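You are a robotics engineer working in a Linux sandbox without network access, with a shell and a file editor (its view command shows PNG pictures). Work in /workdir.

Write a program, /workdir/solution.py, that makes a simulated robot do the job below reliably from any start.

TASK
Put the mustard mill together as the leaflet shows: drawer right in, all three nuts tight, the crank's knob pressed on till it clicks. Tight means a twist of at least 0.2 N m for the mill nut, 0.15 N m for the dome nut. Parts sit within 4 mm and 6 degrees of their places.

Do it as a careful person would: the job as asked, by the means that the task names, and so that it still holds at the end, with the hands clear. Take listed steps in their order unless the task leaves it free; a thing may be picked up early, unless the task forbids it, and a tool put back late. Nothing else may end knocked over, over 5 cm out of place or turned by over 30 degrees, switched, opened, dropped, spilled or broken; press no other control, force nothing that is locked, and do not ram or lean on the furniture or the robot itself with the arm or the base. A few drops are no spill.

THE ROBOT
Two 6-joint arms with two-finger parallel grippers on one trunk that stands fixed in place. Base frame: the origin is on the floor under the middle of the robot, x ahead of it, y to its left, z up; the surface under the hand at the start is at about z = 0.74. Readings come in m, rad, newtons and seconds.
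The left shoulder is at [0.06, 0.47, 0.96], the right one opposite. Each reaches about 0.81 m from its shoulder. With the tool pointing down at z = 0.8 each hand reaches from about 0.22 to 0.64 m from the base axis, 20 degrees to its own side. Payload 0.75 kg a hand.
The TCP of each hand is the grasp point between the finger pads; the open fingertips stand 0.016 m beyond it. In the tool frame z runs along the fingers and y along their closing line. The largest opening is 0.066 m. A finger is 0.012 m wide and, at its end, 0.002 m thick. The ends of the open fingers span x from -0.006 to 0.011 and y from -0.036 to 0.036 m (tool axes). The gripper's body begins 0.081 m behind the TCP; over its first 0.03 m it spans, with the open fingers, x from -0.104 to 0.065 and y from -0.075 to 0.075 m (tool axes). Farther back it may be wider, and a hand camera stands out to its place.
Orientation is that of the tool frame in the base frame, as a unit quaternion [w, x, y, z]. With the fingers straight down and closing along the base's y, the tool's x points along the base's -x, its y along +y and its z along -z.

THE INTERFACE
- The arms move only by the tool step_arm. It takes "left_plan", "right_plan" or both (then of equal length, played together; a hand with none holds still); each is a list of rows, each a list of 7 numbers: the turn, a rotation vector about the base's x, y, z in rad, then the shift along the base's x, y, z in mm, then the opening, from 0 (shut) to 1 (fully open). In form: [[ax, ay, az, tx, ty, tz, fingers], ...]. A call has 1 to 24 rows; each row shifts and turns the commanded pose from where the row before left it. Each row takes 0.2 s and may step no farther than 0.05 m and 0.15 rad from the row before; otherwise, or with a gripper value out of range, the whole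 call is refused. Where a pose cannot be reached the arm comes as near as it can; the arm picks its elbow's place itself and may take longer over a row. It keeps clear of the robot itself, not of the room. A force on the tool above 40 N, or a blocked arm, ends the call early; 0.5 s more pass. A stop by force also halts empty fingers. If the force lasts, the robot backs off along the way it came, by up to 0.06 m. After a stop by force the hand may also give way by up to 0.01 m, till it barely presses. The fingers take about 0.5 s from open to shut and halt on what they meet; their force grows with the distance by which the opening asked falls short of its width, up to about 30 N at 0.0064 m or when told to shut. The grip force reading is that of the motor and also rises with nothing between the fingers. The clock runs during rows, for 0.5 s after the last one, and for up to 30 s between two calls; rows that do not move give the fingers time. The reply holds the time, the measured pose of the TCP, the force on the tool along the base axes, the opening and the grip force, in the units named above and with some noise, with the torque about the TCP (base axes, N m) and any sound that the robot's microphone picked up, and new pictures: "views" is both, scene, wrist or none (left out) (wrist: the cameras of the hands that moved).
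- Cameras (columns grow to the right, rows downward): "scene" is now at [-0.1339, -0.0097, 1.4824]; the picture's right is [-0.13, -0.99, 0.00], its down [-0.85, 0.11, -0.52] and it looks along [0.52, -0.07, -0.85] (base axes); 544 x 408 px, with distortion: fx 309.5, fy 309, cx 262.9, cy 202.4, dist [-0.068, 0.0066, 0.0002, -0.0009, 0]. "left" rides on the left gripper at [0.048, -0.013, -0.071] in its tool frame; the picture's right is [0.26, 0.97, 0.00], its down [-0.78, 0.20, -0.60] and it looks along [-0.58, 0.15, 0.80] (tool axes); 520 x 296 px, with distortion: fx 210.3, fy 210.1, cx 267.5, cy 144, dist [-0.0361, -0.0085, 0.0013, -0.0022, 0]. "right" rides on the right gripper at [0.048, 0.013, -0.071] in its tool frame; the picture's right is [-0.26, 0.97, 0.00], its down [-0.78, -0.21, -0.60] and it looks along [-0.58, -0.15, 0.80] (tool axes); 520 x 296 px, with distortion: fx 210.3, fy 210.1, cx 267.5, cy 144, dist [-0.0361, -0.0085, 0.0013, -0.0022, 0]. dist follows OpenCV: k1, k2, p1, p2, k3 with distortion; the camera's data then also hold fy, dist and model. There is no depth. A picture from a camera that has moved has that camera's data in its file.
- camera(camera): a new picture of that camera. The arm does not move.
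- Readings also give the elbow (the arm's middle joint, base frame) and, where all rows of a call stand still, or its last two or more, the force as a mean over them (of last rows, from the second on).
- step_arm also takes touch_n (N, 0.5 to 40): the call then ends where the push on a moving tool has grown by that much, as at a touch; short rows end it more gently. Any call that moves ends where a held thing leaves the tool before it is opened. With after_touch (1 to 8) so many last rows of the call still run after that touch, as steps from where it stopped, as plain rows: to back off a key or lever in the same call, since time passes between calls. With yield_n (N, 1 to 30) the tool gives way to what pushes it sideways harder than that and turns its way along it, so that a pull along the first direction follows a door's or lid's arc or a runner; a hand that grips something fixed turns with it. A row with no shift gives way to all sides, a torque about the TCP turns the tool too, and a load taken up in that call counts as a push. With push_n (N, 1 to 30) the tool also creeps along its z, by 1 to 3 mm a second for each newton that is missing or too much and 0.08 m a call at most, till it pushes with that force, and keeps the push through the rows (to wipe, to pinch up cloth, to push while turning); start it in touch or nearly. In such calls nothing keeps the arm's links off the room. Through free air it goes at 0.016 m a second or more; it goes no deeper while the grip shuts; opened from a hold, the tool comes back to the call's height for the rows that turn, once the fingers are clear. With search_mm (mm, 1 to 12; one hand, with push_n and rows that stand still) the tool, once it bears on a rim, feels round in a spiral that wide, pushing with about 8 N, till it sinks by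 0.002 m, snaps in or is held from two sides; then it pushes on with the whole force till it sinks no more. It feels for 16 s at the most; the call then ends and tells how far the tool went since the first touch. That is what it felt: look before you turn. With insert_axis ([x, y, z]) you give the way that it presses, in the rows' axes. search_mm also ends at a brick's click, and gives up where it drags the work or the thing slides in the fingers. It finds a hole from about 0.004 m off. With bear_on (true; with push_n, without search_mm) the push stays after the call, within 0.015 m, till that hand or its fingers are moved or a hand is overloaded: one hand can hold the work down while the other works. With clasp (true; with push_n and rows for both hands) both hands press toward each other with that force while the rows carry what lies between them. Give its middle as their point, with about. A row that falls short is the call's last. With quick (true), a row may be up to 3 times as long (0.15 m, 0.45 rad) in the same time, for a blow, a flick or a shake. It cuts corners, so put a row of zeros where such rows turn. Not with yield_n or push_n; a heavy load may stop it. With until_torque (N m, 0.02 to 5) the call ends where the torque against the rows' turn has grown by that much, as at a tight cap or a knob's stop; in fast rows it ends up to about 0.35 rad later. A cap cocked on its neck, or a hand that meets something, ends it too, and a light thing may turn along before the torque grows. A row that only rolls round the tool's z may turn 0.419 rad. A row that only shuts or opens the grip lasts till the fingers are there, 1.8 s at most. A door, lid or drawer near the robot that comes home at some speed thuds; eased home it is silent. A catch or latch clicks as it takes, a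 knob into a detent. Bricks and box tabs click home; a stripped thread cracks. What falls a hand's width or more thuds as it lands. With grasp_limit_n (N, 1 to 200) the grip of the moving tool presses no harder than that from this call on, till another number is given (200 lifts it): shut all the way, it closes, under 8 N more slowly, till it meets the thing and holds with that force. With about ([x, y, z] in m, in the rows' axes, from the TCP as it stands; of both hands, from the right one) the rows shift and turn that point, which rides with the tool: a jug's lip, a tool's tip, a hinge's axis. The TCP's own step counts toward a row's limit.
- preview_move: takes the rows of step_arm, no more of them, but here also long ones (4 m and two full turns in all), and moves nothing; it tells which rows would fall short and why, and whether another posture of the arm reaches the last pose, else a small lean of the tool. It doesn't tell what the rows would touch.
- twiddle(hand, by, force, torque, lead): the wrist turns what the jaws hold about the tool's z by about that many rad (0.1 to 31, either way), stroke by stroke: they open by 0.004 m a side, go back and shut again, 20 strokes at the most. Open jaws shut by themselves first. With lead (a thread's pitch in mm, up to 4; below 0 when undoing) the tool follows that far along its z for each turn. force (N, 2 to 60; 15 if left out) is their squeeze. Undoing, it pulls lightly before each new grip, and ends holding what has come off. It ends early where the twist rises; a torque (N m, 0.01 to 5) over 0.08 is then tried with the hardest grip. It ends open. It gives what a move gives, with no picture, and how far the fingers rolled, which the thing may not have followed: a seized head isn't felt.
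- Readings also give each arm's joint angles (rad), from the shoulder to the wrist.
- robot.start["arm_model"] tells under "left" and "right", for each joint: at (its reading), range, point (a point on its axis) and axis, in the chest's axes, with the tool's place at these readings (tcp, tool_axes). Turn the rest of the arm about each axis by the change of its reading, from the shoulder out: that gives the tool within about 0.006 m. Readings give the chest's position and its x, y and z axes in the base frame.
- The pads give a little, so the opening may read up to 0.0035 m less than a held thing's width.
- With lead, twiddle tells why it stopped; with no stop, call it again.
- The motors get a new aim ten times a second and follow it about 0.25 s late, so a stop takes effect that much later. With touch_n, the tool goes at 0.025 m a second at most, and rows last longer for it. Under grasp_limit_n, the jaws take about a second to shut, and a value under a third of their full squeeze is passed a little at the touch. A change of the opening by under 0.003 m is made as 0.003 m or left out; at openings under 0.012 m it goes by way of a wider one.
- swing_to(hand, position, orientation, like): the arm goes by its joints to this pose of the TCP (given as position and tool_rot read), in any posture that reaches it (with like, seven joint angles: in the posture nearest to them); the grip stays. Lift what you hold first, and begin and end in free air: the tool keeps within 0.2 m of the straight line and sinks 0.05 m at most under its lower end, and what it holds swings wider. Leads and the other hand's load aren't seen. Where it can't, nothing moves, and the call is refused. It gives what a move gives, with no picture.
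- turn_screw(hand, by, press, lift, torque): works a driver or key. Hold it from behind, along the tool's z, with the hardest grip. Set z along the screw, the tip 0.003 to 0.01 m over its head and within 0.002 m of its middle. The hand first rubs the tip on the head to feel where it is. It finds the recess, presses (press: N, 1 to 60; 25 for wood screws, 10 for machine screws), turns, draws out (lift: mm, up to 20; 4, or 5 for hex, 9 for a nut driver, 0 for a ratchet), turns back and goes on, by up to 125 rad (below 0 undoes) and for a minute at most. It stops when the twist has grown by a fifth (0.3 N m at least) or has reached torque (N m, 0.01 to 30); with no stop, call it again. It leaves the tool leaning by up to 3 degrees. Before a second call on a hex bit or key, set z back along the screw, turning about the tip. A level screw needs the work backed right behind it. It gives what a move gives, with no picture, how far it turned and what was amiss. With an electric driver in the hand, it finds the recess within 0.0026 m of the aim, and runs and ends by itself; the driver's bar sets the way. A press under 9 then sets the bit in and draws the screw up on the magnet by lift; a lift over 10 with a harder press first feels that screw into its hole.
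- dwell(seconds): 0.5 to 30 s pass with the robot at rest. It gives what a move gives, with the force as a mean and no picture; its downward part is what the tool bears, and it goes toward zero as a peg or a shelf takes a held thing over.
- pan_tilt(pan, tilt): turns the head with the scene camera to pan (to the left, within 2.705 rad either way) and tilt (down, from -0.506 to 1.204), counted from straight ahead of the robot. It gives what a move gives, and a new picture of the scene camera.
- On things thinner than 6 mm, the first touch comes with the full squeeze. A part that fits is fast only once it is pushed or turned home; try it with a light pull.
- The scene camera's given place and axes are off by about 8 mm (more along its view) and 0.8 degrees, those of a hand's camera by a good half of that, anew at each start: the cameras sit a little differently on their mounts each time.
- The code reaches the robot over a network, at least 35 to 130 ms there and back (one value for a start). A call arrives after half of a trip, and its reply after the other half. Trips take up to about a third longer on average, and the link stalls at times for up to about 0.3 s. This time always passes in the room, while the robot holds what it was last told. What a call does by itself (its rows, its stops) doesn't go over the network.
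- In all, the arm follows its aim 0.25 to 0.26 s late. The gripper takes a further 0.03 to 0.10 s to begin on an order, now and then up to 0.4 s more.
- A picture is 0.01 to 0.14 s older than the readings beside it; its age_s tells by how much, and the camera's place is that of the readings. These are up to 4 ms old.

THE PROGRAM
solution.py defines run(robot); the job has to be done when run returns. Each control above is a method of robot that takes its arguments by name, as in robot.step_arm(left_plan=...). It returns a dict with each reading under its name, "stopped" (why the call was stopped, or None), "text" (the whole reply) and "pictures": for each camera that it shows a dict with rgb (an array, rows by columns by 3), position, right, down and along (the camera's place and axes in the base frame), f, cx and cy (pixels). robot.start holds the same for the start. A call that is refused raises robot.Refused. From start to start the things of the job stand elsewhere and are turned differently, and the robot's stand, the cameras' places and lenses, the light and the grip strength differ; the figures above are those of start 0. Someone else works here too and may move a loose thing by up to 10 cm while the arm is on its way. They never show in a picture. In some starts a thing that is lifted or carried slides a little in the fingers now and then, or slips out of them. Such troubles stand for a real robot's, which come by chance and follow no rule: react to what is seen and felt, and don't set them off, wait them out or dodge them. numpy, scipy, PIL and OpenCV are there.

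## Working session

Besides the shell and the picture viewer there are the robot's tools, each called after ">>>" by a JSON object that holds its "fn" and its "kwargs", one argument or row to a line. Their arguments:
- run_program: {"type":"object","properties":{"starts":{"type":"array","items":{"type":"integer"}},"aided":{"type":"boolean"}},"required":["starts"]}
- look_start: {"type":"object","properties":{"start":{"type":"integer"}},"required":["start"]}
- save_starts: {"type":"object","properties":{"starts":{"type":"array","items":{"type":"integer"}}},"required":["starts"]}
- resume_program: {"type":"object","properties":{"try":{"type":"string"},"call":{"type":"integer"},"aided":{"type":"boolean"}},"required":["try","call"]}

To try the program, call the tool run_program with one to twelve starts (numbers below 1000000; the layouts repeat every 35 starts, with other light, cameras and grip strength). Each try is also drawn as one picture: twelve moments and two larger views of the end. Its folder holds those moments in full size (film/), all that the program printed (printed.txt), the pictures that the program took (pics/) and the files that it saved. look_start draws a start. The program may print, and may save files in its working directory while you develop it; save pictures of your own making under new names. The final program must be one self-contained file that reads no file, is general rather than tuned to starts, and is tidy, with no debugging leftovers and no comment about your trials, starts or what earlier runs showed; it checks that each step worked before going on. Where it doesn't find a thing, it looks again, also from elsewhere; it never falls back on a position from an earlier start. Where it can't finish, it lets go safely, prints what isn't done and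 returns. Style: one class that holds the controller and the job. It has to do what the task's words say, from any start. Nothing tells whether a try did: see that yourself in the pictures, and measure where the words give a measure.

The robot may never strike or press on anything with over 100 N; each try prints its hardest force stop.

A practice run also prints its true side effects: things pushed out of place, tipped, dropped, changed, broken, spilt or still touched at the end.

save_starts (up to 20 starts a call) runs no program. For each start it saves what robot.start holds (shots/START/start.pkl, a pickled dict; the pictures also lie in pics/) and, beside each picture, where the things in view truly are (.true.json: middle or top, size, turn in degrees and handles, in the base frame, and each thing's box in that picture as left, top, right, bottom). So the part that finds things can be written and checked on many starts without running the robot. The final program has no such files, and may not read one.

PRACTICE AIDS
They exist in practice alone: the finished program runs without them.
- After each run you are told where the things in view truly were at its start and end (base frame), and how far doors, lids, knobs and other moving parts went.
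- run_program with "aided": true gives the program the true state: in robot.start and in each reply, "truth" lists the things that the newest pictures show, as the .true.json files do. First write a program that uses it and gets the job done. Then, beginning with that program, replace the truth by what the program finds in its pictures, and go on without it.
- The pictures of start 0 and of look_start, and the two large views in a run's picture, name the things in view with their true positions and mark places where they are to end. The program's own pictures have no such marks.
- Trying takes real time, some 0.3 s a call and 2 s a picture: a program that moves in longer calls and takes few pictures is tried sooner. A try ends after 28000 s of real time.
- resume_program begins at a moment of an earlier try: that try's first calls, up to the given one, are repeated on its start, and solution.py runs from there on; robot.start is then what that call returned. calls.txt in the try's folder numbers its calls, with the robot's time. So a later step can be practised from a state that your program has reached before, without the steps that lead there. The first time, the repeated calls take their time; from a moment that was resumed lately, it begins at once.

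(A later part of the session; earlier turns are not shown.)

```bash
cd /workdir && cat src/h_screw.py && cat x_dev.py mk.sh && cat f7.py && cat t_plan.py t_dry.py
```

```text
    # ------------------------------------------------------------ screwing and pressing

    def easy_run(self, hand, tools, opening, obstacles):
        """Through how many of the tool poses the hand can go at ease, free to draw back; less a little for strain."""
        joints, count = self.joints_to(hand, tools[0]), 0
        for tool in tools:
            joints = self.joints_to(hand, tool, PARKED if joints is None else joints)
            if strain(joints) > 3 or strain(self.joints_to(hand, backed(tool, STANDOFF), joints)) > 8 or (
                    min(self.clearance(hand, joints, gripper(opening), obstacles)) < 2):
                break
            count += 1 - strain(joints) / 3 / len(tools)
        return count

    def longest_arc(self, hand, tool_of, opening, obstacles):
        """The longest clockwise run of azimuths, up to 150 degrees, through which the hand can go at ease."""
        best, start = np.zeros(0), 180
        while start > -180:
            azimuths = start - 5 * np.arange(31)
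            count = int(np.ceil(self.easy_run(hand, [tool_of(azimuth) for azimuth in azimuths], opening, obstacles)))
            best, start = max(best, azimuths[:count], key=len), start - 5 * (count + 1)
        return best

    def twist_after(self, hand, name, tools):
        """Goes through the tool poses; gives the torque then read against a clockwise turn of the nut, in N m."""
        self.follow(hand, tools, free=False)
        lever = (self.where(hand)[:3, 3] - self.where(name)[:3, 3]) / 1000
        return (self.readings[hand + '_ft_torque'] + np.cross(lever, self.readings[hand + '_force']))[2]

    def tighten(self, name, hands):
        """Runs a nut down its thread stroke by stroke, till three grips in a row have met the twist that is tight.

        A first stroke with open fingers tells how much of the twist read is the arm's own friction. As that varies
        along the arc, each of the three grips has to meet the twist farther along it.
        """
        (seat_z, tight), opening, marks = THREADS[sort_of(name)], 36, [name] + ['crank'] * ('crank' in self.fitted)

        def tool(azimuth, lean, lower=0.0):
            x, y, z = self.where(name)[:3, 3]
            return pose((x, y, max(z + 10.5, seat_z + 12.5) - lower), aimed(azimuth, lean)) @ pose(-PAD)

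        first = self.where(name)[2, 3]
        arcs = [(self.longest_arc(hand, lambda azimuth: tool(azimuth, lean, max(first - seat_z - 3, -1)), opening,
                                  self.obstacles([name], OTHER[hand] if len(hands) == 1 else None)), hand, lean)
                for hand in hands for lean in (0, 15, 25, 30, 35, 40, 45, 50)]
        arc, hand, lean = max(arcs, key=lambda option: len(option[0]))
        if len(arc) < 7:
            raise RuntimeError(f'no hand can turn the {name}')
        if len(hands) > 1:
            self.travel(OTHER[hand])
        self.arms[hand].opening, self.unsure = opening, name
        self.travel(hand, backed(tool(arc[0], lean), 30))
        if name not in self.look(hand, *marks):
            raise RuntimeError(f'the {name} is not on its thread')
        self.steer(hand, tool(arc[0], lean), (1.5, 1.5, 2.5))
        friction = np.median([self.twist_after(hand, name, [tool(azimuth, lean) for azimuth in leg])
                              for leg in np.array_split(arc[1:], 5)])
        turned, reached, firm = 0, arc[-1], 0
        self.note('friction', hand, lean, arc[0], arc[-1], friction)
        while firm < 3:
            if turned > 3600 or turned > 1080 and self.where(name)[2, 3] > max(first - PITCH, seat_z + 3):
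                raise RuntimeError(f'the {name} does not get tight')
            way_back = np.linspace(reached, arc[0], int((arc[0] - reached) / 7) + 2)
            self.follow(hand, [tool(azimuth, lean) for azimuth in way_back[1:]])
            for _ in range(3):
                self.look(hand, *marks)
                self.steer(hand, tool(arc[0], lean), (1.2, 1.2, 2.3))
                if self.grip(hand, 26):
                    break
                self.set_opening(hand, opening)
            else:
                raise RuntimeError(f'the grip missed the {name}')
            top, lower = self.where(name)[2, 3], 1.5 if turned < 400 else 0.5
            twists = []
            legs = np.array_split(arc[1:], len(arc) // 2 if firm or top < seat_z + 1 else 1)
            for count, leg in enumerate(legs):
                twist = self.twist_after(hand, name, [tool(azimuth, lean, lower) for azimuth in leg])
                met = twist - friction > tight and count >= min(2 * firm, len(legs) // 2) or self.readings['stopped']
                reached = leg[-1]
                twists.append(twist - friction)
                if met:
                    break
            self.note('STROKE', turned, f'gap {top - seat_z:.2f}', (np.array(twists) * 100).round().astype(int), self.readings['stopped'] or '', truth=marks)
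            if self.readings['stopped']:
                reached = min(arc, key=lambda azimuth: apart(tool(azimuth, lean), self.where(hand))[1])
            turned, firm = turned + arc[0] - reached, firm + 1 if met and top < seat_z + 2.5 else 0
            self.set_opening(hand, opening)
            self.poses[name][2, 3] = max(top - PITCH * (arc[0] - reached) / 360, seat_z)
            self.loosen(name, doubt_of(np.eye(4), 0, (0.03, 0.03, 0.25)))
            self.look(hand, *marks)
        self.draw_back(hand, opening)
        self.unsure = None

    def crank_heading(self):
        return heading(self.where('crank')[:3, 0]) % 360

    def lead_crank(self, goal, hands):
        """Turns the crank toward an azimuth as far as a hand can, the open fingers astride its end; gives that hand."""
        def tool(azimuth, lean, skew):
            end = CRANK_ARM * level(azimuth) + (CRANK_Z + (4 if 'dome nut' in self.done else -1)) * Z
            return backed(pose(end, aimed(azimuth + 180 + skew, lean)) @ pose(-PAD), -5)

        def way():
            return np.linspace(self.crank_heading(), goal, int(abs(goal - self.crank_heading()) / 4) + 2)

        obstacles = self.obstacles(but=['crank', 'knob'])
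        runs = {(hand, lean, skew): self.easy_run(hand, [backed(tool(way()[0], lean, skew), STANDOFF)] + [
            tool(azimuth, lean, skew) for azimuth in way()], 40, obstacles) - abs(skew) / 200 - abs(lean - 58) / 100
            for hand in hands for lean in (45, 58, 70) for skew in (-30, -15, 0, 15, 30)}
        hand, *slant = best = max(runs, key=runs.get)
        self.note('LEAD', best, runs[best], len(way()))
        if runs[best] < 1:
            raise RuntimeError('no hand can turn the crank')
        end = way()[min(round(runs[best] - 0.6), len(way())) - 1]
        self.travel(OTHER[hand])
        self.arms[hand].opening = 40
        self.travel(hand, backed(tool(self.crank_heading(), *slant), STANDOFF))
        for back in (25, 0):
            self.check_crank(hand)
            self.steer(hand, backed(tool(self.crank_heading(), *slant), back), 1.0)
        self.set_opening(hand, 28 if 'knob' in self.fitted else 25)
        goal = end + np.sign(end - self.crank_heading())
        self.follow(hand, [tool(azimuth, *slant) for azimuth in way()], free=False)
        reached = min(way(), key=lambda azimuth: apart(tool(azimuth, *slant), self.where(hand))[0])
        self.poses['crank'] = pose(rotation=turn(Z, reached - self.crank_heading())) @ self.poses['crank']
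        self.look(hand, 'crank')
        return hand

    def crank_looks_red(self):
        """Whether the last picture is red where the crank is thought to be; the leaflet's lines can feign its edges."""
        picture = self.view.picture
        along = apply(inverse(self.view.camera) @ self.lie_of('crank'), lattice(range(-8, 87, 2), [0], [5]))
        return np.percentile(sample(picture.tone, project(picture.lens, along)) @ HUE_AXES[2], 25) < -0.1

    def check_crank(self, hand):
        """Looks whether the crank stands as thought; if not, takes the swing that fits best for the next try."""
        if 'crank' in self.look(hand, 'crank'):
            return
        swung, matches = [pose(rotation=turn(Z, swing)) @ self.poses['crank'] for swing in range(0, 360, 10)], []
        for self.poses['crank'] in swung:
            found = self.measure(hand, self.view.picture, 'crank')[0]
            matches.append(found.match * min(found.count / 60, 1))
        self.poses['crank'] = swung[np.argmax(matches) * (max(matches) > 0.5)]
        raise RuntimeError('the crank is not where it was')

    def point_crank(self):
        """Turns the crank to where the leaflet shows it."""
        for _ in range(6):
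            if abs(self.crank_heading() - CRANK_SHOWN) < 3:
                return
            hand = self.lead_crank(CRANK_SHOWN, HANDS)
            self.draw_back(hand, 40)
            self.check_crank(hand)
        raise RuntimeError('the crank does not stay as the leaflet shows it')

    def press_knob(self):
        """Presses on the knob with the shut fingertips, harder and harder till it clicks."""
        def tool(azimuth, lean, above):
            top = self.where('knob')[:3, 3] + (KNOB_TOP + above) * Z
            return pose(top, aimed(azimuth, lean)) @ pose((-PAD[0] - 5 * (lean > 0), 0, -15))

        def option(hand, azimuth, lean):
            stations = [(tool(azimuth, lean, above), 0) for above in (-8, 25)]
            return self.burden(hand, stations, obstacles) + lean / 10, hand, azimuth, lean

        obstacles, ways = self.obstacles(but=['knob']), itertools.product(HANDS, range(0, 360, 15), UPRIGHT_LEANS)
        cost, hand, *slant = min(itertools.starmap(option, ways))
        self.note('PRESS', cost, hand, slant)
        if cost == np.inf:
            raise RuntimeError('no hand can press the knob')
        self.travel(OTHER[hand])
        self.arms[hand].opening, self.unsure = WIDEST, 'knob'
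        self.travel(hand, tool(*slant, 25))
        if 'knob' not in self.look(hand, 'crank', 'knob'):
            raise RuntimeError('the knob is not on its pin')
        self.set_opening(hand, 0)
        self.steer(hand, tool(*slant, 5), 0.7)
        self.slide(hand, tool(*slant, -1), 3, free=False)
        for force in range(4, 53, 4):
            self.follow(hand, [tool(*slant, -1)] * 2, free=False, force=-force * Z)
            self.note('force', force, np.array(self.readings[hand + '_force']))
            if self.clicked() or self.readings[hand + '_force'][2] > 33:
                break
        self.slide(hand, tool(*slant, 25), free=False)
        self.set_opening(hand, WIDEST)
        self.loosen('knob', doubt_of(np.eye(4), 1, (0.5, 0.5, 2)))
        if 'knob' not in self.look(hand, 'crank', 'knob') or not self.clicked():
            raise RuntimeError('the knob does not click')
        self.unsure = None

    def clicked(self):
        return any(word in sound for sound in self.sounds for word in ('snap', 'click'))



import pickle, time, os, traceback, sys
np.set_printoptions(precision=1, suppress=True, linewidth=200)
TRUTH_NAMES = {'mill drawer': 'drawer', 'grinding ring': 'ring', 'grinding cone': 'cone', 'brass hopper': 'hopper', 'black pillar': 'pillar',
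               'mill bridge': 'bridge', 'mill nut': 'mill nut', 'red crank': 'crank', 'dome nut': 'dome nut', 'crank knob': 'knob'}
LOG = open('log.txt', 'w')
DRV = open(LOG.name.replace('log.txt', 'drives.pkl'), 'wb')
class Dev(MillAssembler):
    calls = 0; shots = 0; loud = 1; _all = []; _line = []; _dots = []; axis = None
    def __init__(s, robot):
        super().__init__(robot)
        body = [o for o in robot.start.get('truth', []) if o['name'] == 'mill body']
        if body: s.axis = np.array([body[0]['centre'][0] * 1000 + 28, body[0]['centre'][1] * 1000, 748])
    def say(s, *a):
        print(f'[{s.calls} {s.readings["clock"]:.0f}s]', *a, file=LOG, flush=True)
    def note(s, *a, truth=()):
        if a[0] == 'TROUBLE': a = (*a, [f'{f.name}:{f.lineno}' for f in traceback.extract_tb(a[1].__traceback__)[1:] if f.name not in ('call',)][:7])
        s.say(*a, *[str(s.true(n)).split('|')[0] for n in truth])
    def note_finds(s, name, finds):
        out = []
        for f in sorted(finds, key=lambda f: -f.score):
            if all((mismatch(kind_of(name), f.pose, g.pose) > (4, 6)).any() for g in out): out.append(f)
        s.say('FINDS', name, ' | '.join(f'{f.score:.2f} {apply(f.pose, kind_of(name).middle).round().astype(int)} t{angle_between(f.pose[:3, 2], Z):.0f} y{heading(f.pose[:3, 0 if f.pose[2, 2] > .9 else 2]):.0f}' for f in out[:3]), '||', str(s.true(name, out[0].pose)).split('|')[0].split(':')[-1] if out else '')
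    def call(s, control, **k):
        s.calls += 1
        r = super().call(control, **k)
        extra = {key: v for key, v in r.items() if not key.startswith(('left_', 'right_', 'chest', 'head', 'left joints', 'right joints')) and key not in ('clock', 'text', 'pictures', 'truth', 'taken', 'stops so far') and v}
        if extra: s.say('REPLY', extra)
        return r
    def snap(s, camera):
        s.shots += 1
        return super().snap(camera)
    def measure(s, camera, picture, name, but=()):
        out = super().measure(camera, picture, name, but); s._all.append(out[0])
        return out
    def observe(s, camera, picture, name, but=()):
        before = inverse(s.where(camera + ' camera')) @ s.where(name)
        around = s.scenery(camera, [name, *s.members(name, but)])
        shape = s.shape_of(name, but); s._all = []
        ok = super().observe(camera, picture, name, but); f = s._all[0]
        if len(s._all) > 1 and s._all[1].match > max(f.match + 0.1, 0.45 if name != 'mill' else 0.6): f = s._all[1]; s.say('JUMP', name, round(s._all[0].match, 2))
        mid = pose(kind_of(name).middle if name in s.parts else TOP * Z * (name == 'mill'))
        d = apart(before @ mid, f.view @ mid)
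        if f.count: s._line.append(f'{name}{"" if ok else "!"} {f.match:.2f}/{f.count:.0f} {d[0]:.1f}mm {d[1]:.1f}d')
        sm = visible_edges(picture, moved(shape, f.view), around)
        if len(sm.points):
            pl, w = edge_candidates(picture, sm, 2)
            s._dots.append((sm.pixels, (np.minimum(2 * w, 1) * np.exp(-.5 * (pl / .8) ** 2)).max(1)))
        s._pic = picture
        return ok
    def look(s, hand, *names):
        s._line = []; s._dots = []
        seen = super().look(hand, *names)
        s.say('look', hand[0], '; '.join(s._line))
        ok, png = cv2.imencode('.png', s._pic.rgb.astype(np.uint8))
        pickle.dump(dict(png=png, dots=s._dots, label='; '.join(s._line), lens=s._pic.lens, camera=s.view.camera, hands=tuple(s.view.hands), board=s.where('board'), leaflet=tuple(s.leaflet),
                         parts={n: s.where(n) for n in s.parts}, truth=s.readings.get('truth'), axis=s.axis), open(f'fit_{s.calls:04d}.pkl', 'wb'))
        return seen
    def checkpoint(s, tag):
        d = {k: v for k, v in s.__dict__.items() if k not in ('robot', '_pic', 'view', '_all', '_dots', '_line')}
        d['leaflet'] = tuple(s.leaflet); d['readings'] = {k: v for k, v in s.readings.items() if k != 'pictures'}
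        d['arms'] = {h: {**a.__dict__, 'way_back': a.way_back and tuple(a.way_back)} for h, a in s.arms.items()}
        pickle.dump(d, open(f'ck_{tag}.pkl', 'wb')); s.say('CHECKPOINT', tag, 'call', s.calls, 'shots', s.shots, 'cpu', round(time.process_time()))
    @classmethod
    def restore(cls, robot, path):
        s = cls.__new__(cls); s.__dict__.update(pickle.load(open(path, 'rb'))); s.leaflet = Shape(*s.leaflet); s.robot = robot
        s.arms = {h: SimpleNamespace(**{**a, 'way_back': a['way_back'] and Step(*a['way_back'])}) for h, a in s.arms.items()}
        s.readings.update(robot.start); s.resumed = True
        return s
    resumed = False
    def find_mill(s):
        if not s.resumed: super().find_mill(); s.say('MILL', inverse(s.where('base'))[:3, 3], s.axis); s.checkpoint('mill')
    def find_parts(s):
        n = s.calls; super().find_parts()
        if s.calls > n: s.checkpoint(f'found{s.calls}')
    def true(s, name, m=None):
        if s.axis is None: return None
        want = [k for k, v in TRUTH_NAMES.items() if v == name.rstrip(' 12')][0]
        m = s.lie_of(name) if m is None else m; c = apply(m, kind_of(name).middle)
        os_ = [(np.array(o['centre']) * 1000 - s.axis, o) for o in s.readings.get('truth', []) + (s.robot.start.get('truth', []) if not s.fitted and not s.tried else []) if o['name'] == want]
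        if not os_: return None
        p, o = min(os_, key=lambda a: np.linalg.norm(a[0] - c))
        return f'{name}: true {p} yaw {o["yaw"]} tilt {o["tilt"]} | believed {c} tilt {angle_between(m[:3, 2], Z):.1f} yaw {heading(m[:3, 0]):.0f}'
    def inspect(s, name):
        s.say('INSPECT', name); return super().inspect(name)
    def move(s, c):
        T = c.seat @ kind_of(c.name).holds[c.number].tool; P = s.where(c.name) @ c.taken
        s.say('PLAN', c.name, c.hand, c.step.on, c.seat[:3, 3], f'cost {c.cost:.1f} pick az {heading(P[:3, 2]):.0f} lean {angle_between(P[:3, 2], -Z):.0f} place az {heading(T[:3, 2]):.0f} lean {angle_between(T[:3, 2], -Z):.0f}')
        super().move(c); s.say('MOVED', s.true(c.name), np.array(s.shortfall(c.name))); s.checkpoint(f'moved{s.calls}')
    def lift(s, hand):
        s.say('width', s.width(hand)); super().lift(hand)
    def secure(s, name):
        super().secure(name); s.checkpoint(name.replace(' ', ''))
    def point_crank(s):
        super().point_crank(); s.say('POINTED', s.true('crank')); s.checkpoint(f'pointed{s.calls}')
    def post(s, hand, target, *a, **k):
        ok = super().post(hand, target, *a, **k); T = s.where(hand)
        s.say('post', ok, hand, f'az {heading(T[:3, 2]):.0f} lean {angle_between(T[:3, 2], -Z):.0f} back {np.linalg.norm(T[:3, 3] - target):.0f}'); return ok
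    def pass_gate(s, name, seat, step, gate, *a):
        n = s.calls; super().pass_gate(name, seat, step, gate, *a); s.say('PASSED', name, round(gate), 'calls', s.calls - n)
    def slide(s, hand, tool, *a, **k):
        super().slide(hand, tool, *a, **k)
        n = s.arms[hand].load
        if n: s.say('   at', s.where(n)[:3, 3], 'miss', s.where(n)[:3, 3] - (tool @ s.poses[n])[:3, 3], f'tilt {angle_between(s.where(n)[:3, 2], Z):.1f} yaw {heading(s.where(n)[:3, 0]):.1f}', 'F', np.array(s.readings[hand + '_force']))
    def drive(s, hand, path, free=True, force=(0, 0, 0)):
        arm = s.arms[hand]; q0, a0 = arm.joints.copy(), arm.aim.copy()
        super().drive(hand, path, free, force)
        pickle.dump(dict(call=s.calls, hand=hand, q0=q0, aim0=a0, wanted=np.array(path[-1]), rows=len(path), aim=arm.aim, q=arm.joints.copy(), sides=arm.sides.copy(), free=free,
                         load=arm.load, F=s.readings[hand + '_force'], T=s.readings[hand + '_ft_torque'], width=s.width(hand)), DRV); DRV.flush()
    def set_opening(s, hand, opening):
        n = s.calls; super().set_opening(hand, opening)
        if s.calls > n + 1 or not opening and not 21.5 < s.width(hand) < 26.2: s.say('opening', opening, 'calls', s.calls - n, 'width', round(s.width(hand), 1), 'force', s.readings[hand + '_gripper_force'])
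cat src/[a-k]*_*.py x_dev.py $1 > solution.py; python3 lint.py solution.py
def run(robot):
    s = Dev(robot)
    try:
        s.persist(s.find_mill)
        for returns in (1, 3):
            s.find_parts()
            carry = s.plan('drawer')
            s.travel(OTHER[carry.hand]); s.unsure = carry.name
            s.pick(carry)
            s.arms[carry.hand].returns = returns
            s.say('TEST', returns, s.true(carry.name))
            s.recover()
            s.say('BACK', returns, s.true(carry.name))
        s.persist(s.put_on, 'drawer')
        s.persist(s.recover)
    except Exception: traceback.print_exc(file=sys.stdout, limit=-3)
import sys,pickle,time,glob,json
exec(open('/workdir/solution.py').read().replace("open('log.txt', 'w')","open('/dev/null','w')"))
class R: pass
def setup(k):
    r=R(); r.start=pickle.load(open(f'shots/{k}/start.pkl','rb'))
    T=json.load(open(glob.glob(f'shots/{k}/pics/*scene.true.json')[0])); T=T if isinstance(T,list) else T['things']
    r.start['truth']=T; s=Dev(r); s.believe('base','board',pose(-s.axis),np.eye(6))
    for o in T:
        c=np.array(o['centre'])*1000-s.axis
        if 'leaflet' in o['name']: s.leaflet=moved(LEAFLET,pose(c*(1,1,0),turn(Z,o['yaw']+90)))
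        if o['name'] not in TRUTH_NAMES: continue
        name=TRUTH_NAMES[o['name']]
        if name in ('pillar','mill nut'): name+=' 2' if name+' 1' in s.parts else ' 1'
        Rm=turn(Z,o['yaw']+(90 if name in ('drawer','bridge') else 0)); opts=[Rm]; K=kind_of(name)
        if o['tilt']>30: opts=[Rm@turn(X,o['tilt'])]
        elif o['tilt']: opts=[Rm@turn(a,g*o['tilt']) for a in (Y,X) for g in (-1,1)]
        gs=[pose(c,q)@pose(-K.middle) for q in opts]
        s.parts.add(name); s.believe(name,'board',max(gs,key=lambda g:min(apply(g,K.skin)[:,2].min(),gap(FIXTURES,apply(g,K.skin)))),np.eye(6))
    for h in HANDS: s.arms[h].joints=PARKED.copy(); s.poses[h+' joints']=tool_at(PARKED)
    return s
if sys.argv[0].endswith('t_plan.py'):
  for k in map(int,sys.argv[1:]):
    s=setup(k); out=[]; t0=time.time()
    for sort in STEPS:
        for i in range(7):
            names=[n for n in PARTS if sort_of(n)==sort and n not in s.fitted and n in s.parts]
            if not names: break
            c=cheapest(s.plan(n) for n in names)
            if not c: out.append(sort+':NONE'); name=names[0]; m=s.step_for(name).seats[0]; fin=True
            else:
                name,m,fin=c.name,c.seat,c.step.on!='board'
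                out.append(f'{name[:2]}:{c.hand[0]}{c.cost:.0f}'+('' if fin else f'>({m[0,3]:.0f},{m[1,3]:.0f})'))
            if fin and sort=='mill nut': m=raised(m,NUT_Z-m[2,3])
            s.believe(name,None,m,np.eye(6))
            if fin: s.fitted.append(name)
        if sort=='dome nut': s.believe('crank',None,pose(CRANK_Z*Z,turn(Z,270)),np.eye(6))
    print(k,s.axis[:2].astype(int),' '.join(out),f'{time.time()-t0:.0f}s',flush=True)
import sys; ks=list(map(int,sys.argv[1:])); sys.argv[0]='y'; exec(open('/workdir/t_plan.py').read())
Dev0=Dev
class Refused(Exception): pass
R.Refused=Refused
class Dev(Dev0):
    ev=None; worst=0; rows=0
    def say(s,*a):
        if a[0] in ('TROUBLE',) and len([e for e in s.ev if 'TROUBLE' in e])<2: s.ev.append(' '.join(map(str,(*a,s.unsure))))
        if a[0]=='friction': s.ev.append(f'arc {a[1][0]}{a[2]}:{a[3]-a[4]}')
        if a[0]=='PLAN' and a[1]=='crank': s.ev.append(f'CRANK {a[2][0]} {a[3]} {a[5]}'.replace('cost ','').replace(' lean ','/').replace(' az',''))
        if a[0]=='LEAD': s.ev.append(f'lead {a[1][0][0]}{a[1][1]},{a[1][2]}:{a[2]:.0f}/{a[3]}')
        if a[0]=='PRESS': s.ev.append(f'press {a[2][0]}{a[3]}:{a[1]:.1f}')
        if a[0]=='post' and not a[1]: s.ev.append('nopost '+str(s.unsure))
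    def checkpoint(s,t): pass
    def find_mill(s): pass
    def find_parts(s):
        for n in PARTS: s.parts.add(n)
    def take_command(s,h): pass
    def drive(s,hand,path,free=True,force=(0,0,0)):
        s.arms[hand].joints=np.array(path[-1]); s.poses[hand+' joints']=tool_at(path[-1]); s.rows+=len(path)
        for q in path:
            if ((q<LIMITS[:,0])|(q>LIMITS[:,1])).any(): s.ev.append(f'LIMIT {s.unsure} {q}'); break
        if force[2]<-10: s.sounds.append('snap')
        s.readings['stopped']=None
    def set_opening(s,hand,o):
        s.arms[hand].opening=o; s.readings[hand+'_gripper_width']=min(o,66)/1000
    def grip(s,hand,w): s.set_opening(hand,w); return True
    def crank_looks_red(s): return True
    def look(s,hand,*names): return {s.arms[hand].load,'mill',*names}
    def twist_after(s,hand,name,tools):
        s.follow(hand,tools); 
        if s.width(hand)>30: return 0
        s.poses[name][2,3]=THREADS[sort_of(name)][0]; return 1
for k in ks:
    t0=time.time(); s=setup(k); s.ev=[]
    import io
    b=io.StringIO()
    with contextlib.redirect_stdout(b): s.assemble()
    print(k,s.axis[:2].astype(int),s.rows,'|'.join(s.ev),f'{time.time()-t0:.0f}s',b.getvalue().replace('The mustard mill is put together.','OK').strip().split('\n')[-1][:100],flush=True)
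```

```bash
cd /workdir && cat src/c0_hand.py && grep -n "def aimed" -A8 src/*.py && grep -n "def turned_about" -A4 src/*.py && grep -n "def within_reach" -A14 src/d_arm.py && grep -n "def strain" -A14 src/d_arm.py; cat /tmp/tidy.py | head -20; ls runs 2>/dev/null | tail -15; ls
```

```text
# ---------------------------------------------------------------- the gripper, in the tool's frame

PAD, WIDEST = np.array([4.5, 0.0, 8.0]), 66.0
FINGER_BEND = ((9.5, 14.2, 0.1, 1.5), (-0.3, 14.2, 0.1, 1.5), (20.1, -38.7, 5.3, 24.9), (-30.4, -68.7, 8.5, 24.9),
               (20.0, -80.0, 9.5, 24.9))
KNUCKLE = ((19, -39, 5.3, 25.5), (27.2, -46, 5.3, 25.5), (29.5, -52, 5.3, 25.5), (28, -57, 5.3, 25.5),
           (20, -64, 5.3, 25.5))


def finger_corners(outline_, width, side, grow=0.0):
    """The outline's points are (x, z, inner y, outer y), with y counted from the pad."""
    return np.array([(x + grow * np.sign(x - PAD[0]), side * (width / 2 + y), z + grow * (z > 0))
                     for x, z, inner, outer in outline_ for y in (inner - grow, outer + grow)])


def fingers(width, colour=FINGER, grow=0.0):
    """Both fingers at this opening, with the edges that the hand's camera sees."""
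    parts = []
    for side in (1, -1):
        wedge = finger_corners(FINGER_BEND, width, side, grow)
        parts += [block(wedge, colour), block(finger_corners(KNUCKLE, width, side), FINGER),
                  line(wedge[0], wedge[2], spacing=1.1), line(wedge[1], wedge[5]), line(wedge[2], wedge[6], spacing=3)]
    return join(*parts)


def solid(corners):
    """A convex obstacle, with its corners as points."""
    corners = np.asarray(corners, float)
    return join(block(corners, FINGER), edges(corners, 0 * corners, 0))


def cuboid(*spans):
    return solid(list(itertools.product(*spans)))


@functools.cache
def gripper(width):
    """All of the hand that could touch something, with a margin round its body."""
    tips = [finger_corners(FINGER_BEND, width, side) for side in (1, -1)]
    return join(*(solid(tip + np.outer(tip[:, 2] > 0, 1.5 * Z)) for tip in tips),
                *(solid(finger_corners(KNUCKLE, width, side)) for side in (1, -1)),
                cuboid((-30, 30), (-80, 80), (-115, -77)), cuboid((25, 68), (-38, 38), (-110, -58)),
                cuboid((-109, -25), (-32, 32), (-125, -77)), cuboid((-42, 42), (-42, 42), (-235, -110)))


@functools.cache
def hand_skin(width):
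    """Points all over the hand."""
    body = gripper(width)
    grid = lattice(*(np.arange(a, b, 7.0) for a, b in zip(body.points.min(0), body.points.max(0))))
    depth = np.min([(planes[:, :3] @ grid.T + planes[:, 3:]).max(0) for planes, _, _ in body.blocks], 0)
    return np.concatenate([body.points, grid[np.abs(depth) < 3.5]])
src/d_arm.py:98:def aimed(azimuth, lean, roll=0.0):
src/d_arm.py-99-    """Tool axes with the fingers leaning from straight down toward the azimuth; unrolled, the camera trails."""
src/d_arm.py-100-    return turn(Z, azimuth) @ turn(Y, -lean) @ DOWN @ turn(Z, roll)
src/d_arm.py-101-
src/d_arm.py-102-
src/d_arm.py-103-def joint_path(stops, pace, eased=False):
src/d_arm.py-104-    """Postures along the straight ways between the stops, so that the tool goes about pace from one to the next."""
src/d_arm.py-105-    stops = np.array(stops)
src/d_arm.py-106-    lengths = []
src/a_geom.py:71:def turned_about(point, rotation):
src/a_geom.py-72-    return pose(np.asarray(point) - rotation @ point, rotation)
src/a_geom.py-73-
src/a_geom.py-74-
src/a_geom.py-75-def screw(vector):
70:def within_reach(tool, tip):
71-    """The tool's pose, leaned about a point of it by as much as it takes to bring the wrist in reach."""
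72-    tip = apply(tool, tip)
73-    back = apply(tool, -HAND * Z) - tip
74-    cosine = (tip @ tip + back @ back - WRIST_REACH ** 2) / (2 * np.sqrt((tip @ tip) * (back @ back)))
75-    lean = max(angle_between(back, -tip) - np.degrees(np.arccos(np.clip(cosine, -1, 1))), 0)
76-    return turned_about(tip, turn(unit(np.cross(tip, back)), lean)) @ tool
77-
78-
79-def drawn_back(joints, by):
80-    """The posture with the tool this far back along its fingers; the same if the arm can't do that."""
81-    back = joints_for(tool_at(joints) @ pose(-by * Z), joints)
82-    return back if by and strain(back) < np.inf and np.abs(back - joints).max() < 1 else joints
83-
84-
85:def strain(joints):
86-    """How awkward a posture is: infinite too near a limit, the straight elbow or the straight wrist."""
87-    if joints is None:
88-        return np.inf
89-    room = min((joints - LIMITS[:, 0]).min(), (LIMITS[:, 1] - joints).min())
90-    margins = np.array([room - 0.1, joints[2] - 0.42, abs(joints[4]) - 0.2, 1.7 - abs(joints[3]),
91-                        1.75 - abs(joints[0])])
92-    if margins.min() < -0.07:
93-        return np.inf
94-    nearness = np.exp(-margins / 0.2) @ (1, 5, 1, 1, 1) - 200 * min(margins.min(), 0)
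95-    return nearness + 0.1 * joints[3] ** 2 + 0.03 * joints[5] ** 2
96-
97-
98-def aimed(azimuth, lean, roll=0.0):
99-    """Tool axes with the fingers leaning from straight down toward the azimuth; unrolled, the camera trails."""
import re
def sub(f, pairs):
    p='/workdir/src/'+f+'.py'; s=open(p).read()
    for a,b in pairs:
        if isinstance(a,tuple):
            i=s.index(a[0]); j=s.index(a[1],i)+len(a[1]); assert s.count(a[0])==1,(f,a); s=s[:i]+b+s[j:]
        else:
            assert s.count(a)==1,(f,a,s.count(a)); s=s.replace(a,b)
    open(p,'w').write(s)
sub('a_geom',[("from scipy.optimize import least_squares\n",""),
 (("def wrap(","period / 2\n\n\n"),""),
 ("Lengths are in mm, angles in degrees unless a name says otherwise, poses are 4x4 matrices.","Lengths are in mm, angles in degrees (those of joints and of small motions in rad), poses are 4x4 matrices.")])
sub('b_fit',[(("    lattice = np.stack(np.meshgrid(*[np.arange(-n","motions = lattice / spreads @ (root @ axes).T\n"),
"""    trials = step * lattice(*(np.arange(-n, n + 1) for n in 3 * spreads // step))
    trials = trials[((trials / spreads) ** 2).sum(1) < 11]
    motions = trials / spreads @ (root @ axes).T
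"""),
 ("tone, gap = cv2","tone, span = cv2"),("pixels + gap * normals) - sample(tone, pixels - gap * normals","pixels + span * normals) - sample(tone, pixels - span * normals"),
 ("((lattice / spreads) ** 2).sum(1)\n","((trials / spreads) ** 2).sum(1)\n"),("norm(lattice - lattice[chosen","norm(trials - trials[chosen")])
sub('c0_hand',[(("    grid = np.stack(np.meshgrid","reshape(-1, 3)\n"),"    grid = lattice(*(np.arange(a, b, 7.0) for a, b in zip(body.points.min(0), body.points.max(0))))\n")])
053_start133
054_start133
054_start137
055_start143
055_start147
055_start150
055_start151
055_start156
055_start159
055_start160
055_start161
055_start165
055_start167
055_start168
055_start172
body_items.pkl
body_items2.pkl
crop.py
dev.py
dry_a.txt
dry_b.txt
e10.py
e11.py
e12.py
e3.py
e4.py
e5.py
e6.py
e7.py
e8.py
e9.py
ev.sh
f0.py
f1.py
f2.py
f3.py
f4.py
f5.py
f6.py
f7.py
final_a.py
final_b.py
final_c.py
fits.py
lg.sh
lint.py
log.txt
m_body.py
mk.sh
mkfinal.py
mont.py
montage.py
old
p1.txt
p2.txt
part_items.pkl
pics
plot.py
runs
shots
solution.py
src
start0
t1.py
t_aim.py
t_b.py
t_ba.py
t_ba2.py
t_c2.py
t_ck.py
t_col.py
t_d.py
t_dd.py
t_det.py
t_drv.py
t_drv2.py
t_dry.py
t_elbow.py
t_hex.py
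t_hist.py
t_i.py
t_i2.py
t_ik.py
t_ik2.py
t_ik3.py
t_k.py
t_lane.py
t_lf.py
t_lf2.py
t_m.py
t_mis.py
t_o.py
t_p.py
t_plan.py
t_q.py
t_r.py
t_range.py
t_reg.py
t_sc.py
t_st.py
t_st2.py
t_st3.py
t_st4.py
t_st5.py
t_tr.py
t_trim.py
t_v.py
t_x.py
tab.py
wrap.py
x_dev.py
x_exp.py
zo.py
zoom.py
```

```bash
cd /workdir && for f in runs/04[1-9]*/log.txt; do if grep -q "PASSED crank 8" $f; then echo "== $f $(grep 'PLAN crank' $f | tail -1 | cut -d' ' -f3-)"; grep -B3 "PASSED crank 8" $f | grep -E "at |PASSED" | cut -c1-130; fi; done 2>/dev/null | head -120
```

```text
== runs/048_start47/log.txt PLAN crank right mill [  0.    0.  153.2] cost 5.8 pick az 102 lean 25 place az -15 lean 25
[327 618s]    at [  0.7  -0.6 163.9] miss [ 0.7 -0.6 -1.8] tilt 0.1 yaw 150.3 F [-12.9 -13.6  -2. ]
[328 619s]    at [  0.6  -0.3 160.6] miss [ 0.6 -0.3 -2.6] tilt 0.3 yaw 150.2 F [3.2 2.3 2.3]
[329 620s]    at [  0.8   0.7 154.4] miss [ 0.8  0.7 -0.3] tilt 0.4 yaw 150.2 F [1.6 1.4 2.8]
[329 620s] PASSED crank 8 calls 6
== runs/048_start50/log.txt PLAN crank left mill [  0.    0.  153.2] cost 6.8 pick az -37 lean 38 place az -40 lean 38
[365 676s]    at [  0.1   0.5 162.4] miss [ 0.1  0.5 -3.3] tilt 0.1 yaw 140.1 F [ 6.4 -5.2  3.9]
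[366 676s]    at [  0.2   0.6 162.3] miss [ 0.2  0.6 -0.9] tilt 0.2 yaw 140.2 F [-15.7  13.8  -2.3]
[367 678s]    at [  1.8  -2.5 161.1] miss [ 1.8 -2.5  6.4] tilt 1.2 yaw 139.7 F [ 11.7 -11.    8. ]
[370 689s] PASSED crank 8 calls 9
== runs/048_start55/log.txt PLAN crank right mill [  0.    0.  153.2] cost 3.6 pick az 86 lean 1 place az 0 lean 0
[395 791s]    at [  0.2   1.1 164.7] miss [ 0.2  1.1 -1. ] tilt 0.6 yaw 129.9 F [11.1 11.  -1.4]
[396 792s]    at [  0.2   0.6 163.4] miss [0.2 0.6 0.2] tilt 0.8 yaw 129.9 F [10.8  9.  -1.2]
[397 793s]    at [  1.4   1.7 161.6] miss [1.4 1.7 6.9] tilt 1.0 yaw 129.8 F [-4.4 -3.  10.2]
[400 805s] PASSED crank 8 calls 9
== runs/048_start73/log.txt PLAN crank left mill [  0.    0.  153.2] cost 6.7 pick az -71 lean 51 place az -50 lean 52
[361 674s]    at [  0.5   0.3 166.5] miss [0.5 0.3 0.8] tilt 0.3 yaw 110.3 F [-9.5 13.2 -1.2]
[362 674s]    at [  0.9   0.5 164. ] miss [0.9 0.5 0.8] tilt 0.4 yaw 110.5 F [0.7 0.8 2.5]
[363 676s]    at [  1.9  -0.9 161.2] miss [ 1.9 -0.9  6.5] tilt 0.8 yaw 110.7 F [ 1.7 -0.4  6.2]
[366 688s] PASSED crank 8 calls 9
== runs/048_start74/log.txt PLAN crank left mill [  0.    0.  153.2] cost 9.0 pick az 42 lean 51 place az -50 lean 52
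[361 675s]    at [  0.3  -1.  166.5] miss [ 0.3 -1.   0.8] tilt 0.4 yaw 149.7 F [ 15.1 -14.1  -5.1]
[362 676s]    at [ -0.1  -0.4 164.2] miss [-0.1 -0.4  1. ] tilt 0.6 yaw 149.8 F [ 14.2 -12.6  -4.8]
[363 678s]    at [  1.9  -2.1 163.9] miss [ 1.9 -2.1  9.2] tilt 1.5 yaw 149.6 F [ 1.1 -0.9  6.6]
[366 689s] PASSED crank 8 calls 9
== runs/048_start96/log.txt PLAN crank left mill [  0.    0.  153.2] cost 18.4 pick az -20 lean 51 place az -50 lean 52
[394 747s]    at [  0.5  -0.5 168.3] miss [ 0.5 -0.5  2.6] tilt 0.5 yaw 150.4 F [-14.3  14.6  -0.3]
[395 748s]    at [  0.8  -0.2 165.6] miss [ 0.8 -0.2  2.4] tilt 0.8 yaw 150.6 F [ 16.8 -18.6  -2.7]
[396 750s]    at [  1.3  -1.  161.4] miss [ 1.3 -1.   6.7] tilt 1.1 yaw 150.5 F [-12.8  14.6   2.7]
[399 761s] PASSED crank 8 calls 19
== runs/049_start101/log.txt PLAN crank right mill [  0.    0.  153.2] cost 4.5 pick az 53 lean 34 place az 92 lean 38
[805 1522s]    at [ -0.8   0.3 166. ] miss [-0.8  0.3  0.3] tilt 0.5 yaw 110.2 F [-10.9  -3.9  -0.5]
[806 1523s]    at [  0.1   0.9 164.5] miss [0.1 0.9 1.3] tilt 0.4 yaw 110.0 F [-6.5 -1.5  1.9]
[807 1525s]    at [  1.8   1.6 163.5] miss [1.8 1.6 8.8] tilt 0.5 yaw 109.8 F [-0.3 -1.2  8.6]
[810 1537s] PASSED crank 8 calls 9
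== runs/049_start38/log.txt PLAN crank left mill [  0.    0.  153.2] cost 7.0 pick az -80 lean 52 place az -52 lean 52
[918 1630s]    at [  0.6  -0.7 167.9] miss [ 0.6 -0.7  2.2] tilt 0.2 yaw 109.9 F [ 12.5 -15.3  -3. ]
[919 1631s]    at [ -0.5  -1.6 164.8] miss [-0.5 -1.6  1.6] tilt 0.4 yaw 109.6 F [ 1.9 -1.   3. ]
[920 1632s]    at [  0.7  -2.9 164.1] miss [ 0.7 -2.9  9.4] tilt 0.7 yaw 109.2 F [ 1.9 -4.1  7. ]
[923 1644s] PASSED crank 8 calls 9
== runs/049_start46/log.txt PLAN crank right mill [  0.    0.  153.2] cost 5.9 pick az 92 lean 25 place az -15 lean 25
[967 1698s]    at [ -0.9  -0.  165.9] miss [-0.9 -0.   0.2] tilt 0.1 yaw 150.0 F [-0.4  1.1  1.7]
[968 1699s]    at [ -0.7  -0.4 163.3] miss [-0.7 -0.4  0.1] tilt 0.1 yaw 150.0 F [0.6 1.4 2.6]
[969 1700s]    at [  1.4   0.2 160.9] miss [1.4 0.2 6.2] tilt 0.7 yaw 149.6 F [3.9 4.6 8.3]
[972 1712s] PASSED crank 8 calls 9
== runs/049_start47/log.txt PLAN crank right mill [  0.    0.  153.2] cost 5.9 pick az 71 lean 26 place az 92 lean 25
[964 1634s]    at [  0.9   0.1 164.3] miss [ 0.9  0.1 -1.4] tilt 0.2 yaw 110.0 F [17.   9.5 -1.4]
[965 1635s]    at [  0.7   0.  162.7] miss [ 0.7  0.  -0.5] tilt 0.2 yaw 110.1 F [12.8  7.4 -1.2]
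[966 1636s]    at [  0.5  -0.  153.7] miss [ 0.5 -0.  -1. ] tilt 0.3 yaw 109.9 F [2.5 1.7 3.3]
[966 1636s] PASSED crank 8 calls 6
== runs/049_start48/log.txt PLAN crank left mill [  0.    0.  153.2] cost 5.8 pick az -135 lean 39 place az -43 lean 45
[782 1434s]    at [ -0.2  -0.  168. ] miss [-0.2 -0.   2.3] tilt 0.5 yaw 109.7 F [-10.5  14.   -0.9]
[783 1435s]    at [ -0.3  -0.1 161.1] miss [-0.3 -0.1 -2.1] tilt 0.7 yaw 109.4 F [ 2.3 -3.6  2.1]
[784 1436s]    at [ -0.2  -0.1 158.3] miss [-0.2 -0.1  3.6] tilt 0.4 yaw 109.4 F [-10.8  14.5   1.3]
[787 1448s] PASSED crank 8 calls 9
== runs/049_start50/log.txt PLAN crank left mill [  0.    0.  153.2] cost 8.1 pick az -36 lean 38 place az -40 lean 38
[996 1642s]    at [ -0.4   0.6 165. ] miss [-0.4  0.6 -0.7] tilt 0.0 yaw 139.8 F [ 3.2 -3.8  3. ]
[997 1643s]    at [ -0.2   0.1 164.5] miss [-0.2  0.1  1.3] tilt 0.2 yaw 139.8 F [-11.1  11.3  -1.6]
[998 1644s]    at [  2.3  -0.8 161. ] miss [ 2.3 -0.8  6.3] tilt 0.9 yaw 139.8 F [ 10.3 -11.7   9. ]
[1001 1656s] PASSED crank 8 calls 9
== runs/049_start72/log.txt PLAN crank right mill [  0.    0.  153.2] cost 6.4 pick az 70 lean 27 place az 92 lean 25
[873 1496s]    at [ -0.5  -0.6 164.9] miss [-0.5 -0.6 -0.8] tilt 0.2 yaw 109.8 F [ 2.1 -1.1  2.4]
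[874 1497s]    at [  0.4   0.2 164.9] miss [0.4 0.2 1.7] tilt 0.4 yaw 109.9 F [-6.  -4.5  0.5]
[875 1498s]    at [  2.2   0.2 161.1] miss [2.2 0.2 6.4] tilt 1.0 yaw 109.9 F [ 7.3  2.7 10.8]
[878 1510s] PASSED crank 8 calls 9
== runs/049_start76/log.txt PLAN crank left mill [  0.    0.  153.2] cost 8.1 pick az 63 lean 39 place az -57 lean 45
[835 1446s]    at [ -1.   -1.  169.3] miss [-1.  -1.   3.6] tilt 0.0 yaw 149.2 F [-10.2  12.5  -1.6]
[836 1447s]    at [ -0.2   0.3 162.2] miss [-0.2  0.3 -1. ] tilt 0.3 yaw 149.8 F [ 3.2 -2.2  2. ]
[837 1448s]    at [  1.9  -1.2 160.6] miss [ 1.9 -1.2  5.9] tilt 0.7 yaw 150.0 F [ 5.3 -8.   7.6]
[840 1460s] PASSED crank 8 calls 9
== runs/049_start79/log.txt PLAN crank left mill [  0.    0.  153.2] cost 5.1 pick az -101 lean 46 place az -43 lean 45
[984 1750s]    at [  0.2   0.4 167.4] miss [0.2 0.4 1.7] tilt 0.2 yaw 109.8 F [-6.6  8.4  1.1]
[985 1751s]    at [  0.2   0.1 164.5] miss [0.2 0.1 1.3] tilt 0.6 yaw 109.6 F [ 3.5 -1.2  2.9]
[986 1752s]    at [  1.2  -1.4 161.5] miss [ 1.2 -1.4  6.8] tilt 1.4 yaw 109.4 F [ 5.6 -5.5  5.4]
[989 1764s] PASSED crank 8 calls 9
== runs/049_start86/log.txt PLAN crank right mill [  0.    0.  153.2] cost 9.8 pick az 41 lean 38 place az 110 lean 38
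[865 1518s]    at [ -0.1  -0.4 164.8] miss [-0.1 -0.4 -0.9] tilt 0.1 yaw 109.9 F [1.3 1.2 2.4]
[866 1519s]    at [  0.1  -0.2 161.8] miss [ 0.1 -0.2 -1.4] tilt 0.1 yaw 109.6 F [3.7 1.  2.4]
[867 1520s]    at [ -0.1   0.2 154.5] miss [-0.1  0.2 -0.2] tilt 0.2 yaw 109.7 F [0.7 0.6 3. ]
[867 1520s] PASSED crank 8 calls 6
== runs/049_start96/log.txt PLAN crank left mill [  0.    0.  153.2] cost 12.2 pick az -71 lean 51 place az -52 lean 52
[1051 1697s]    at [  0.4  -0.3 167.7] miss [ 0.4 -0.3  2. ] tilt 0.5 yaw 109.9 F [-4.1  4.9 -5.4]
[1052 1698s]    at [  0.2   0.4 165.6] miss [0.2 0.4 2.4] tilt 0.6 yaw 109.8 F [ 15.4 -18.   -2. ]
[1053 1700s]    at [  0.9  -1.9 163.9] miss [ 0.9 -1.9  9.2] tilt 0.7 yaw 109.6 F [ 2.6 -3.2  6.9]
[1056 1711s] PASSED crank 8 calls 9
```

```bash
cd /workdir && sed -n 905,922p runs/055_start143/calls.txt | cut -c1-220; ls runs/055_start143 | head; sed -n 394,403p runs/055_start161/calls.txt | cut -c1-200; cat f5.py f6.py
```

```text
905 1753.5 s camera
906 1755.3 s step_arm
907 1755.4 s camera
908 1756.7 s step_arm
909 1757.6 s step_arm
910 1759.0 s step_arm
911 1759.2 s camera
912 1760.5 s step_arm
913 1760.6 s camera
914 1762.0 s step_arm
915 1762.8 s step_arm
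916 1764.5 s step_arm
917 1768.6 s step_arm
918 1772.5 s step_arm
919 1774.1 s dwell
920 1775.0 s swing_to
921 1778.5 s step_arm
922 1782.0 s step_arm
calls.txt
film
film.png
pics
printed.txt
solution.py
394 755.9 s step_arm
395 756.8 s step_arm
396 757.8 s step_arm
397 759.5 s step_arm
398 759.6 s camera
399 762.4 s step_arm
400 764.0 s dwell
401 764.9 s swing_to
402 765.8 s swing_to
403 766.8 s step_arm
def run(robot):
    s = Dev(robot); out = []
    try:
        s.persist(s.find_mill)
        hand = 'right'; s.travel(OTHER[hand])
        s.travel(hand, pose((0, 0, 225), aimed(50, 45))); arm = s.arms[hand]
        s.take_command(hand)
        still = [0] * 6 + [1]
        for mode in ('z3', 'roll', 'z8'):
            for k, size in ((0, 0.001), (1, 0.001)):
                for sign in [1] * 14 + [-1] * 14:
                    row = np.zeros(7); row[k] = sign * size; row[6] = 1
                    w = np.zeros(7); w[:6] = {'z3': (0, 0, 0, 0, 0, 3), 'z8': (0, 0, 0, 0, 0, 6), 'roll': (*0.03 * arm.aim[:3, 2], 0, 0, 0)}[mode]
                    r = s.call('step_arm', **{hand + '_plan': [(row + w).tolist(), (still - w).tolist(), still]})
                    for x in (row + w, -w): arm.aim = pose(arm.aim[:3, 3] + x[3:6], turn_of(x[:3]) @ arm.aim[:3, :3])
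                    out.append(dict(mode=mode, hand=hand, k=k, step=sign * size, aim=arm.aim.copy(), q=arm.joints.copy(), angles=np.delete(r[hand + '_joint angles'], 2) * SENSE[hand], pos=r[hand + '_position'], rot=r[hand + '_tool_rot'], F=r[hand + '_force'], T=r[hand + '_ft_torque'], text=r['text']))
    except Exception: traceback.print_exc(file=sys.stdout, limit=-3)
    pickle.dump(out, open('steps.pkl', 'wb'))
def run(robot):
    s = Dev(robot)
    try:
        s.persist(s.find_mill)
        for sort in ('drawer', 'ring', 'cone', 'pillar', 'bridge', 'crank'):
            s.persist(s.put_on, sort)
        s.persist(s.lead_crank, CRANK_HELD, ['left'])
        s.say('END', s.true('crank'))
        s.persist(s.recover)
        print('short job done')
    except Exception: traceback.print_exc(file=sys.stdout, limit=-3)
    print('calls', s.calls, 'cpu', round(time.process_time()))
```

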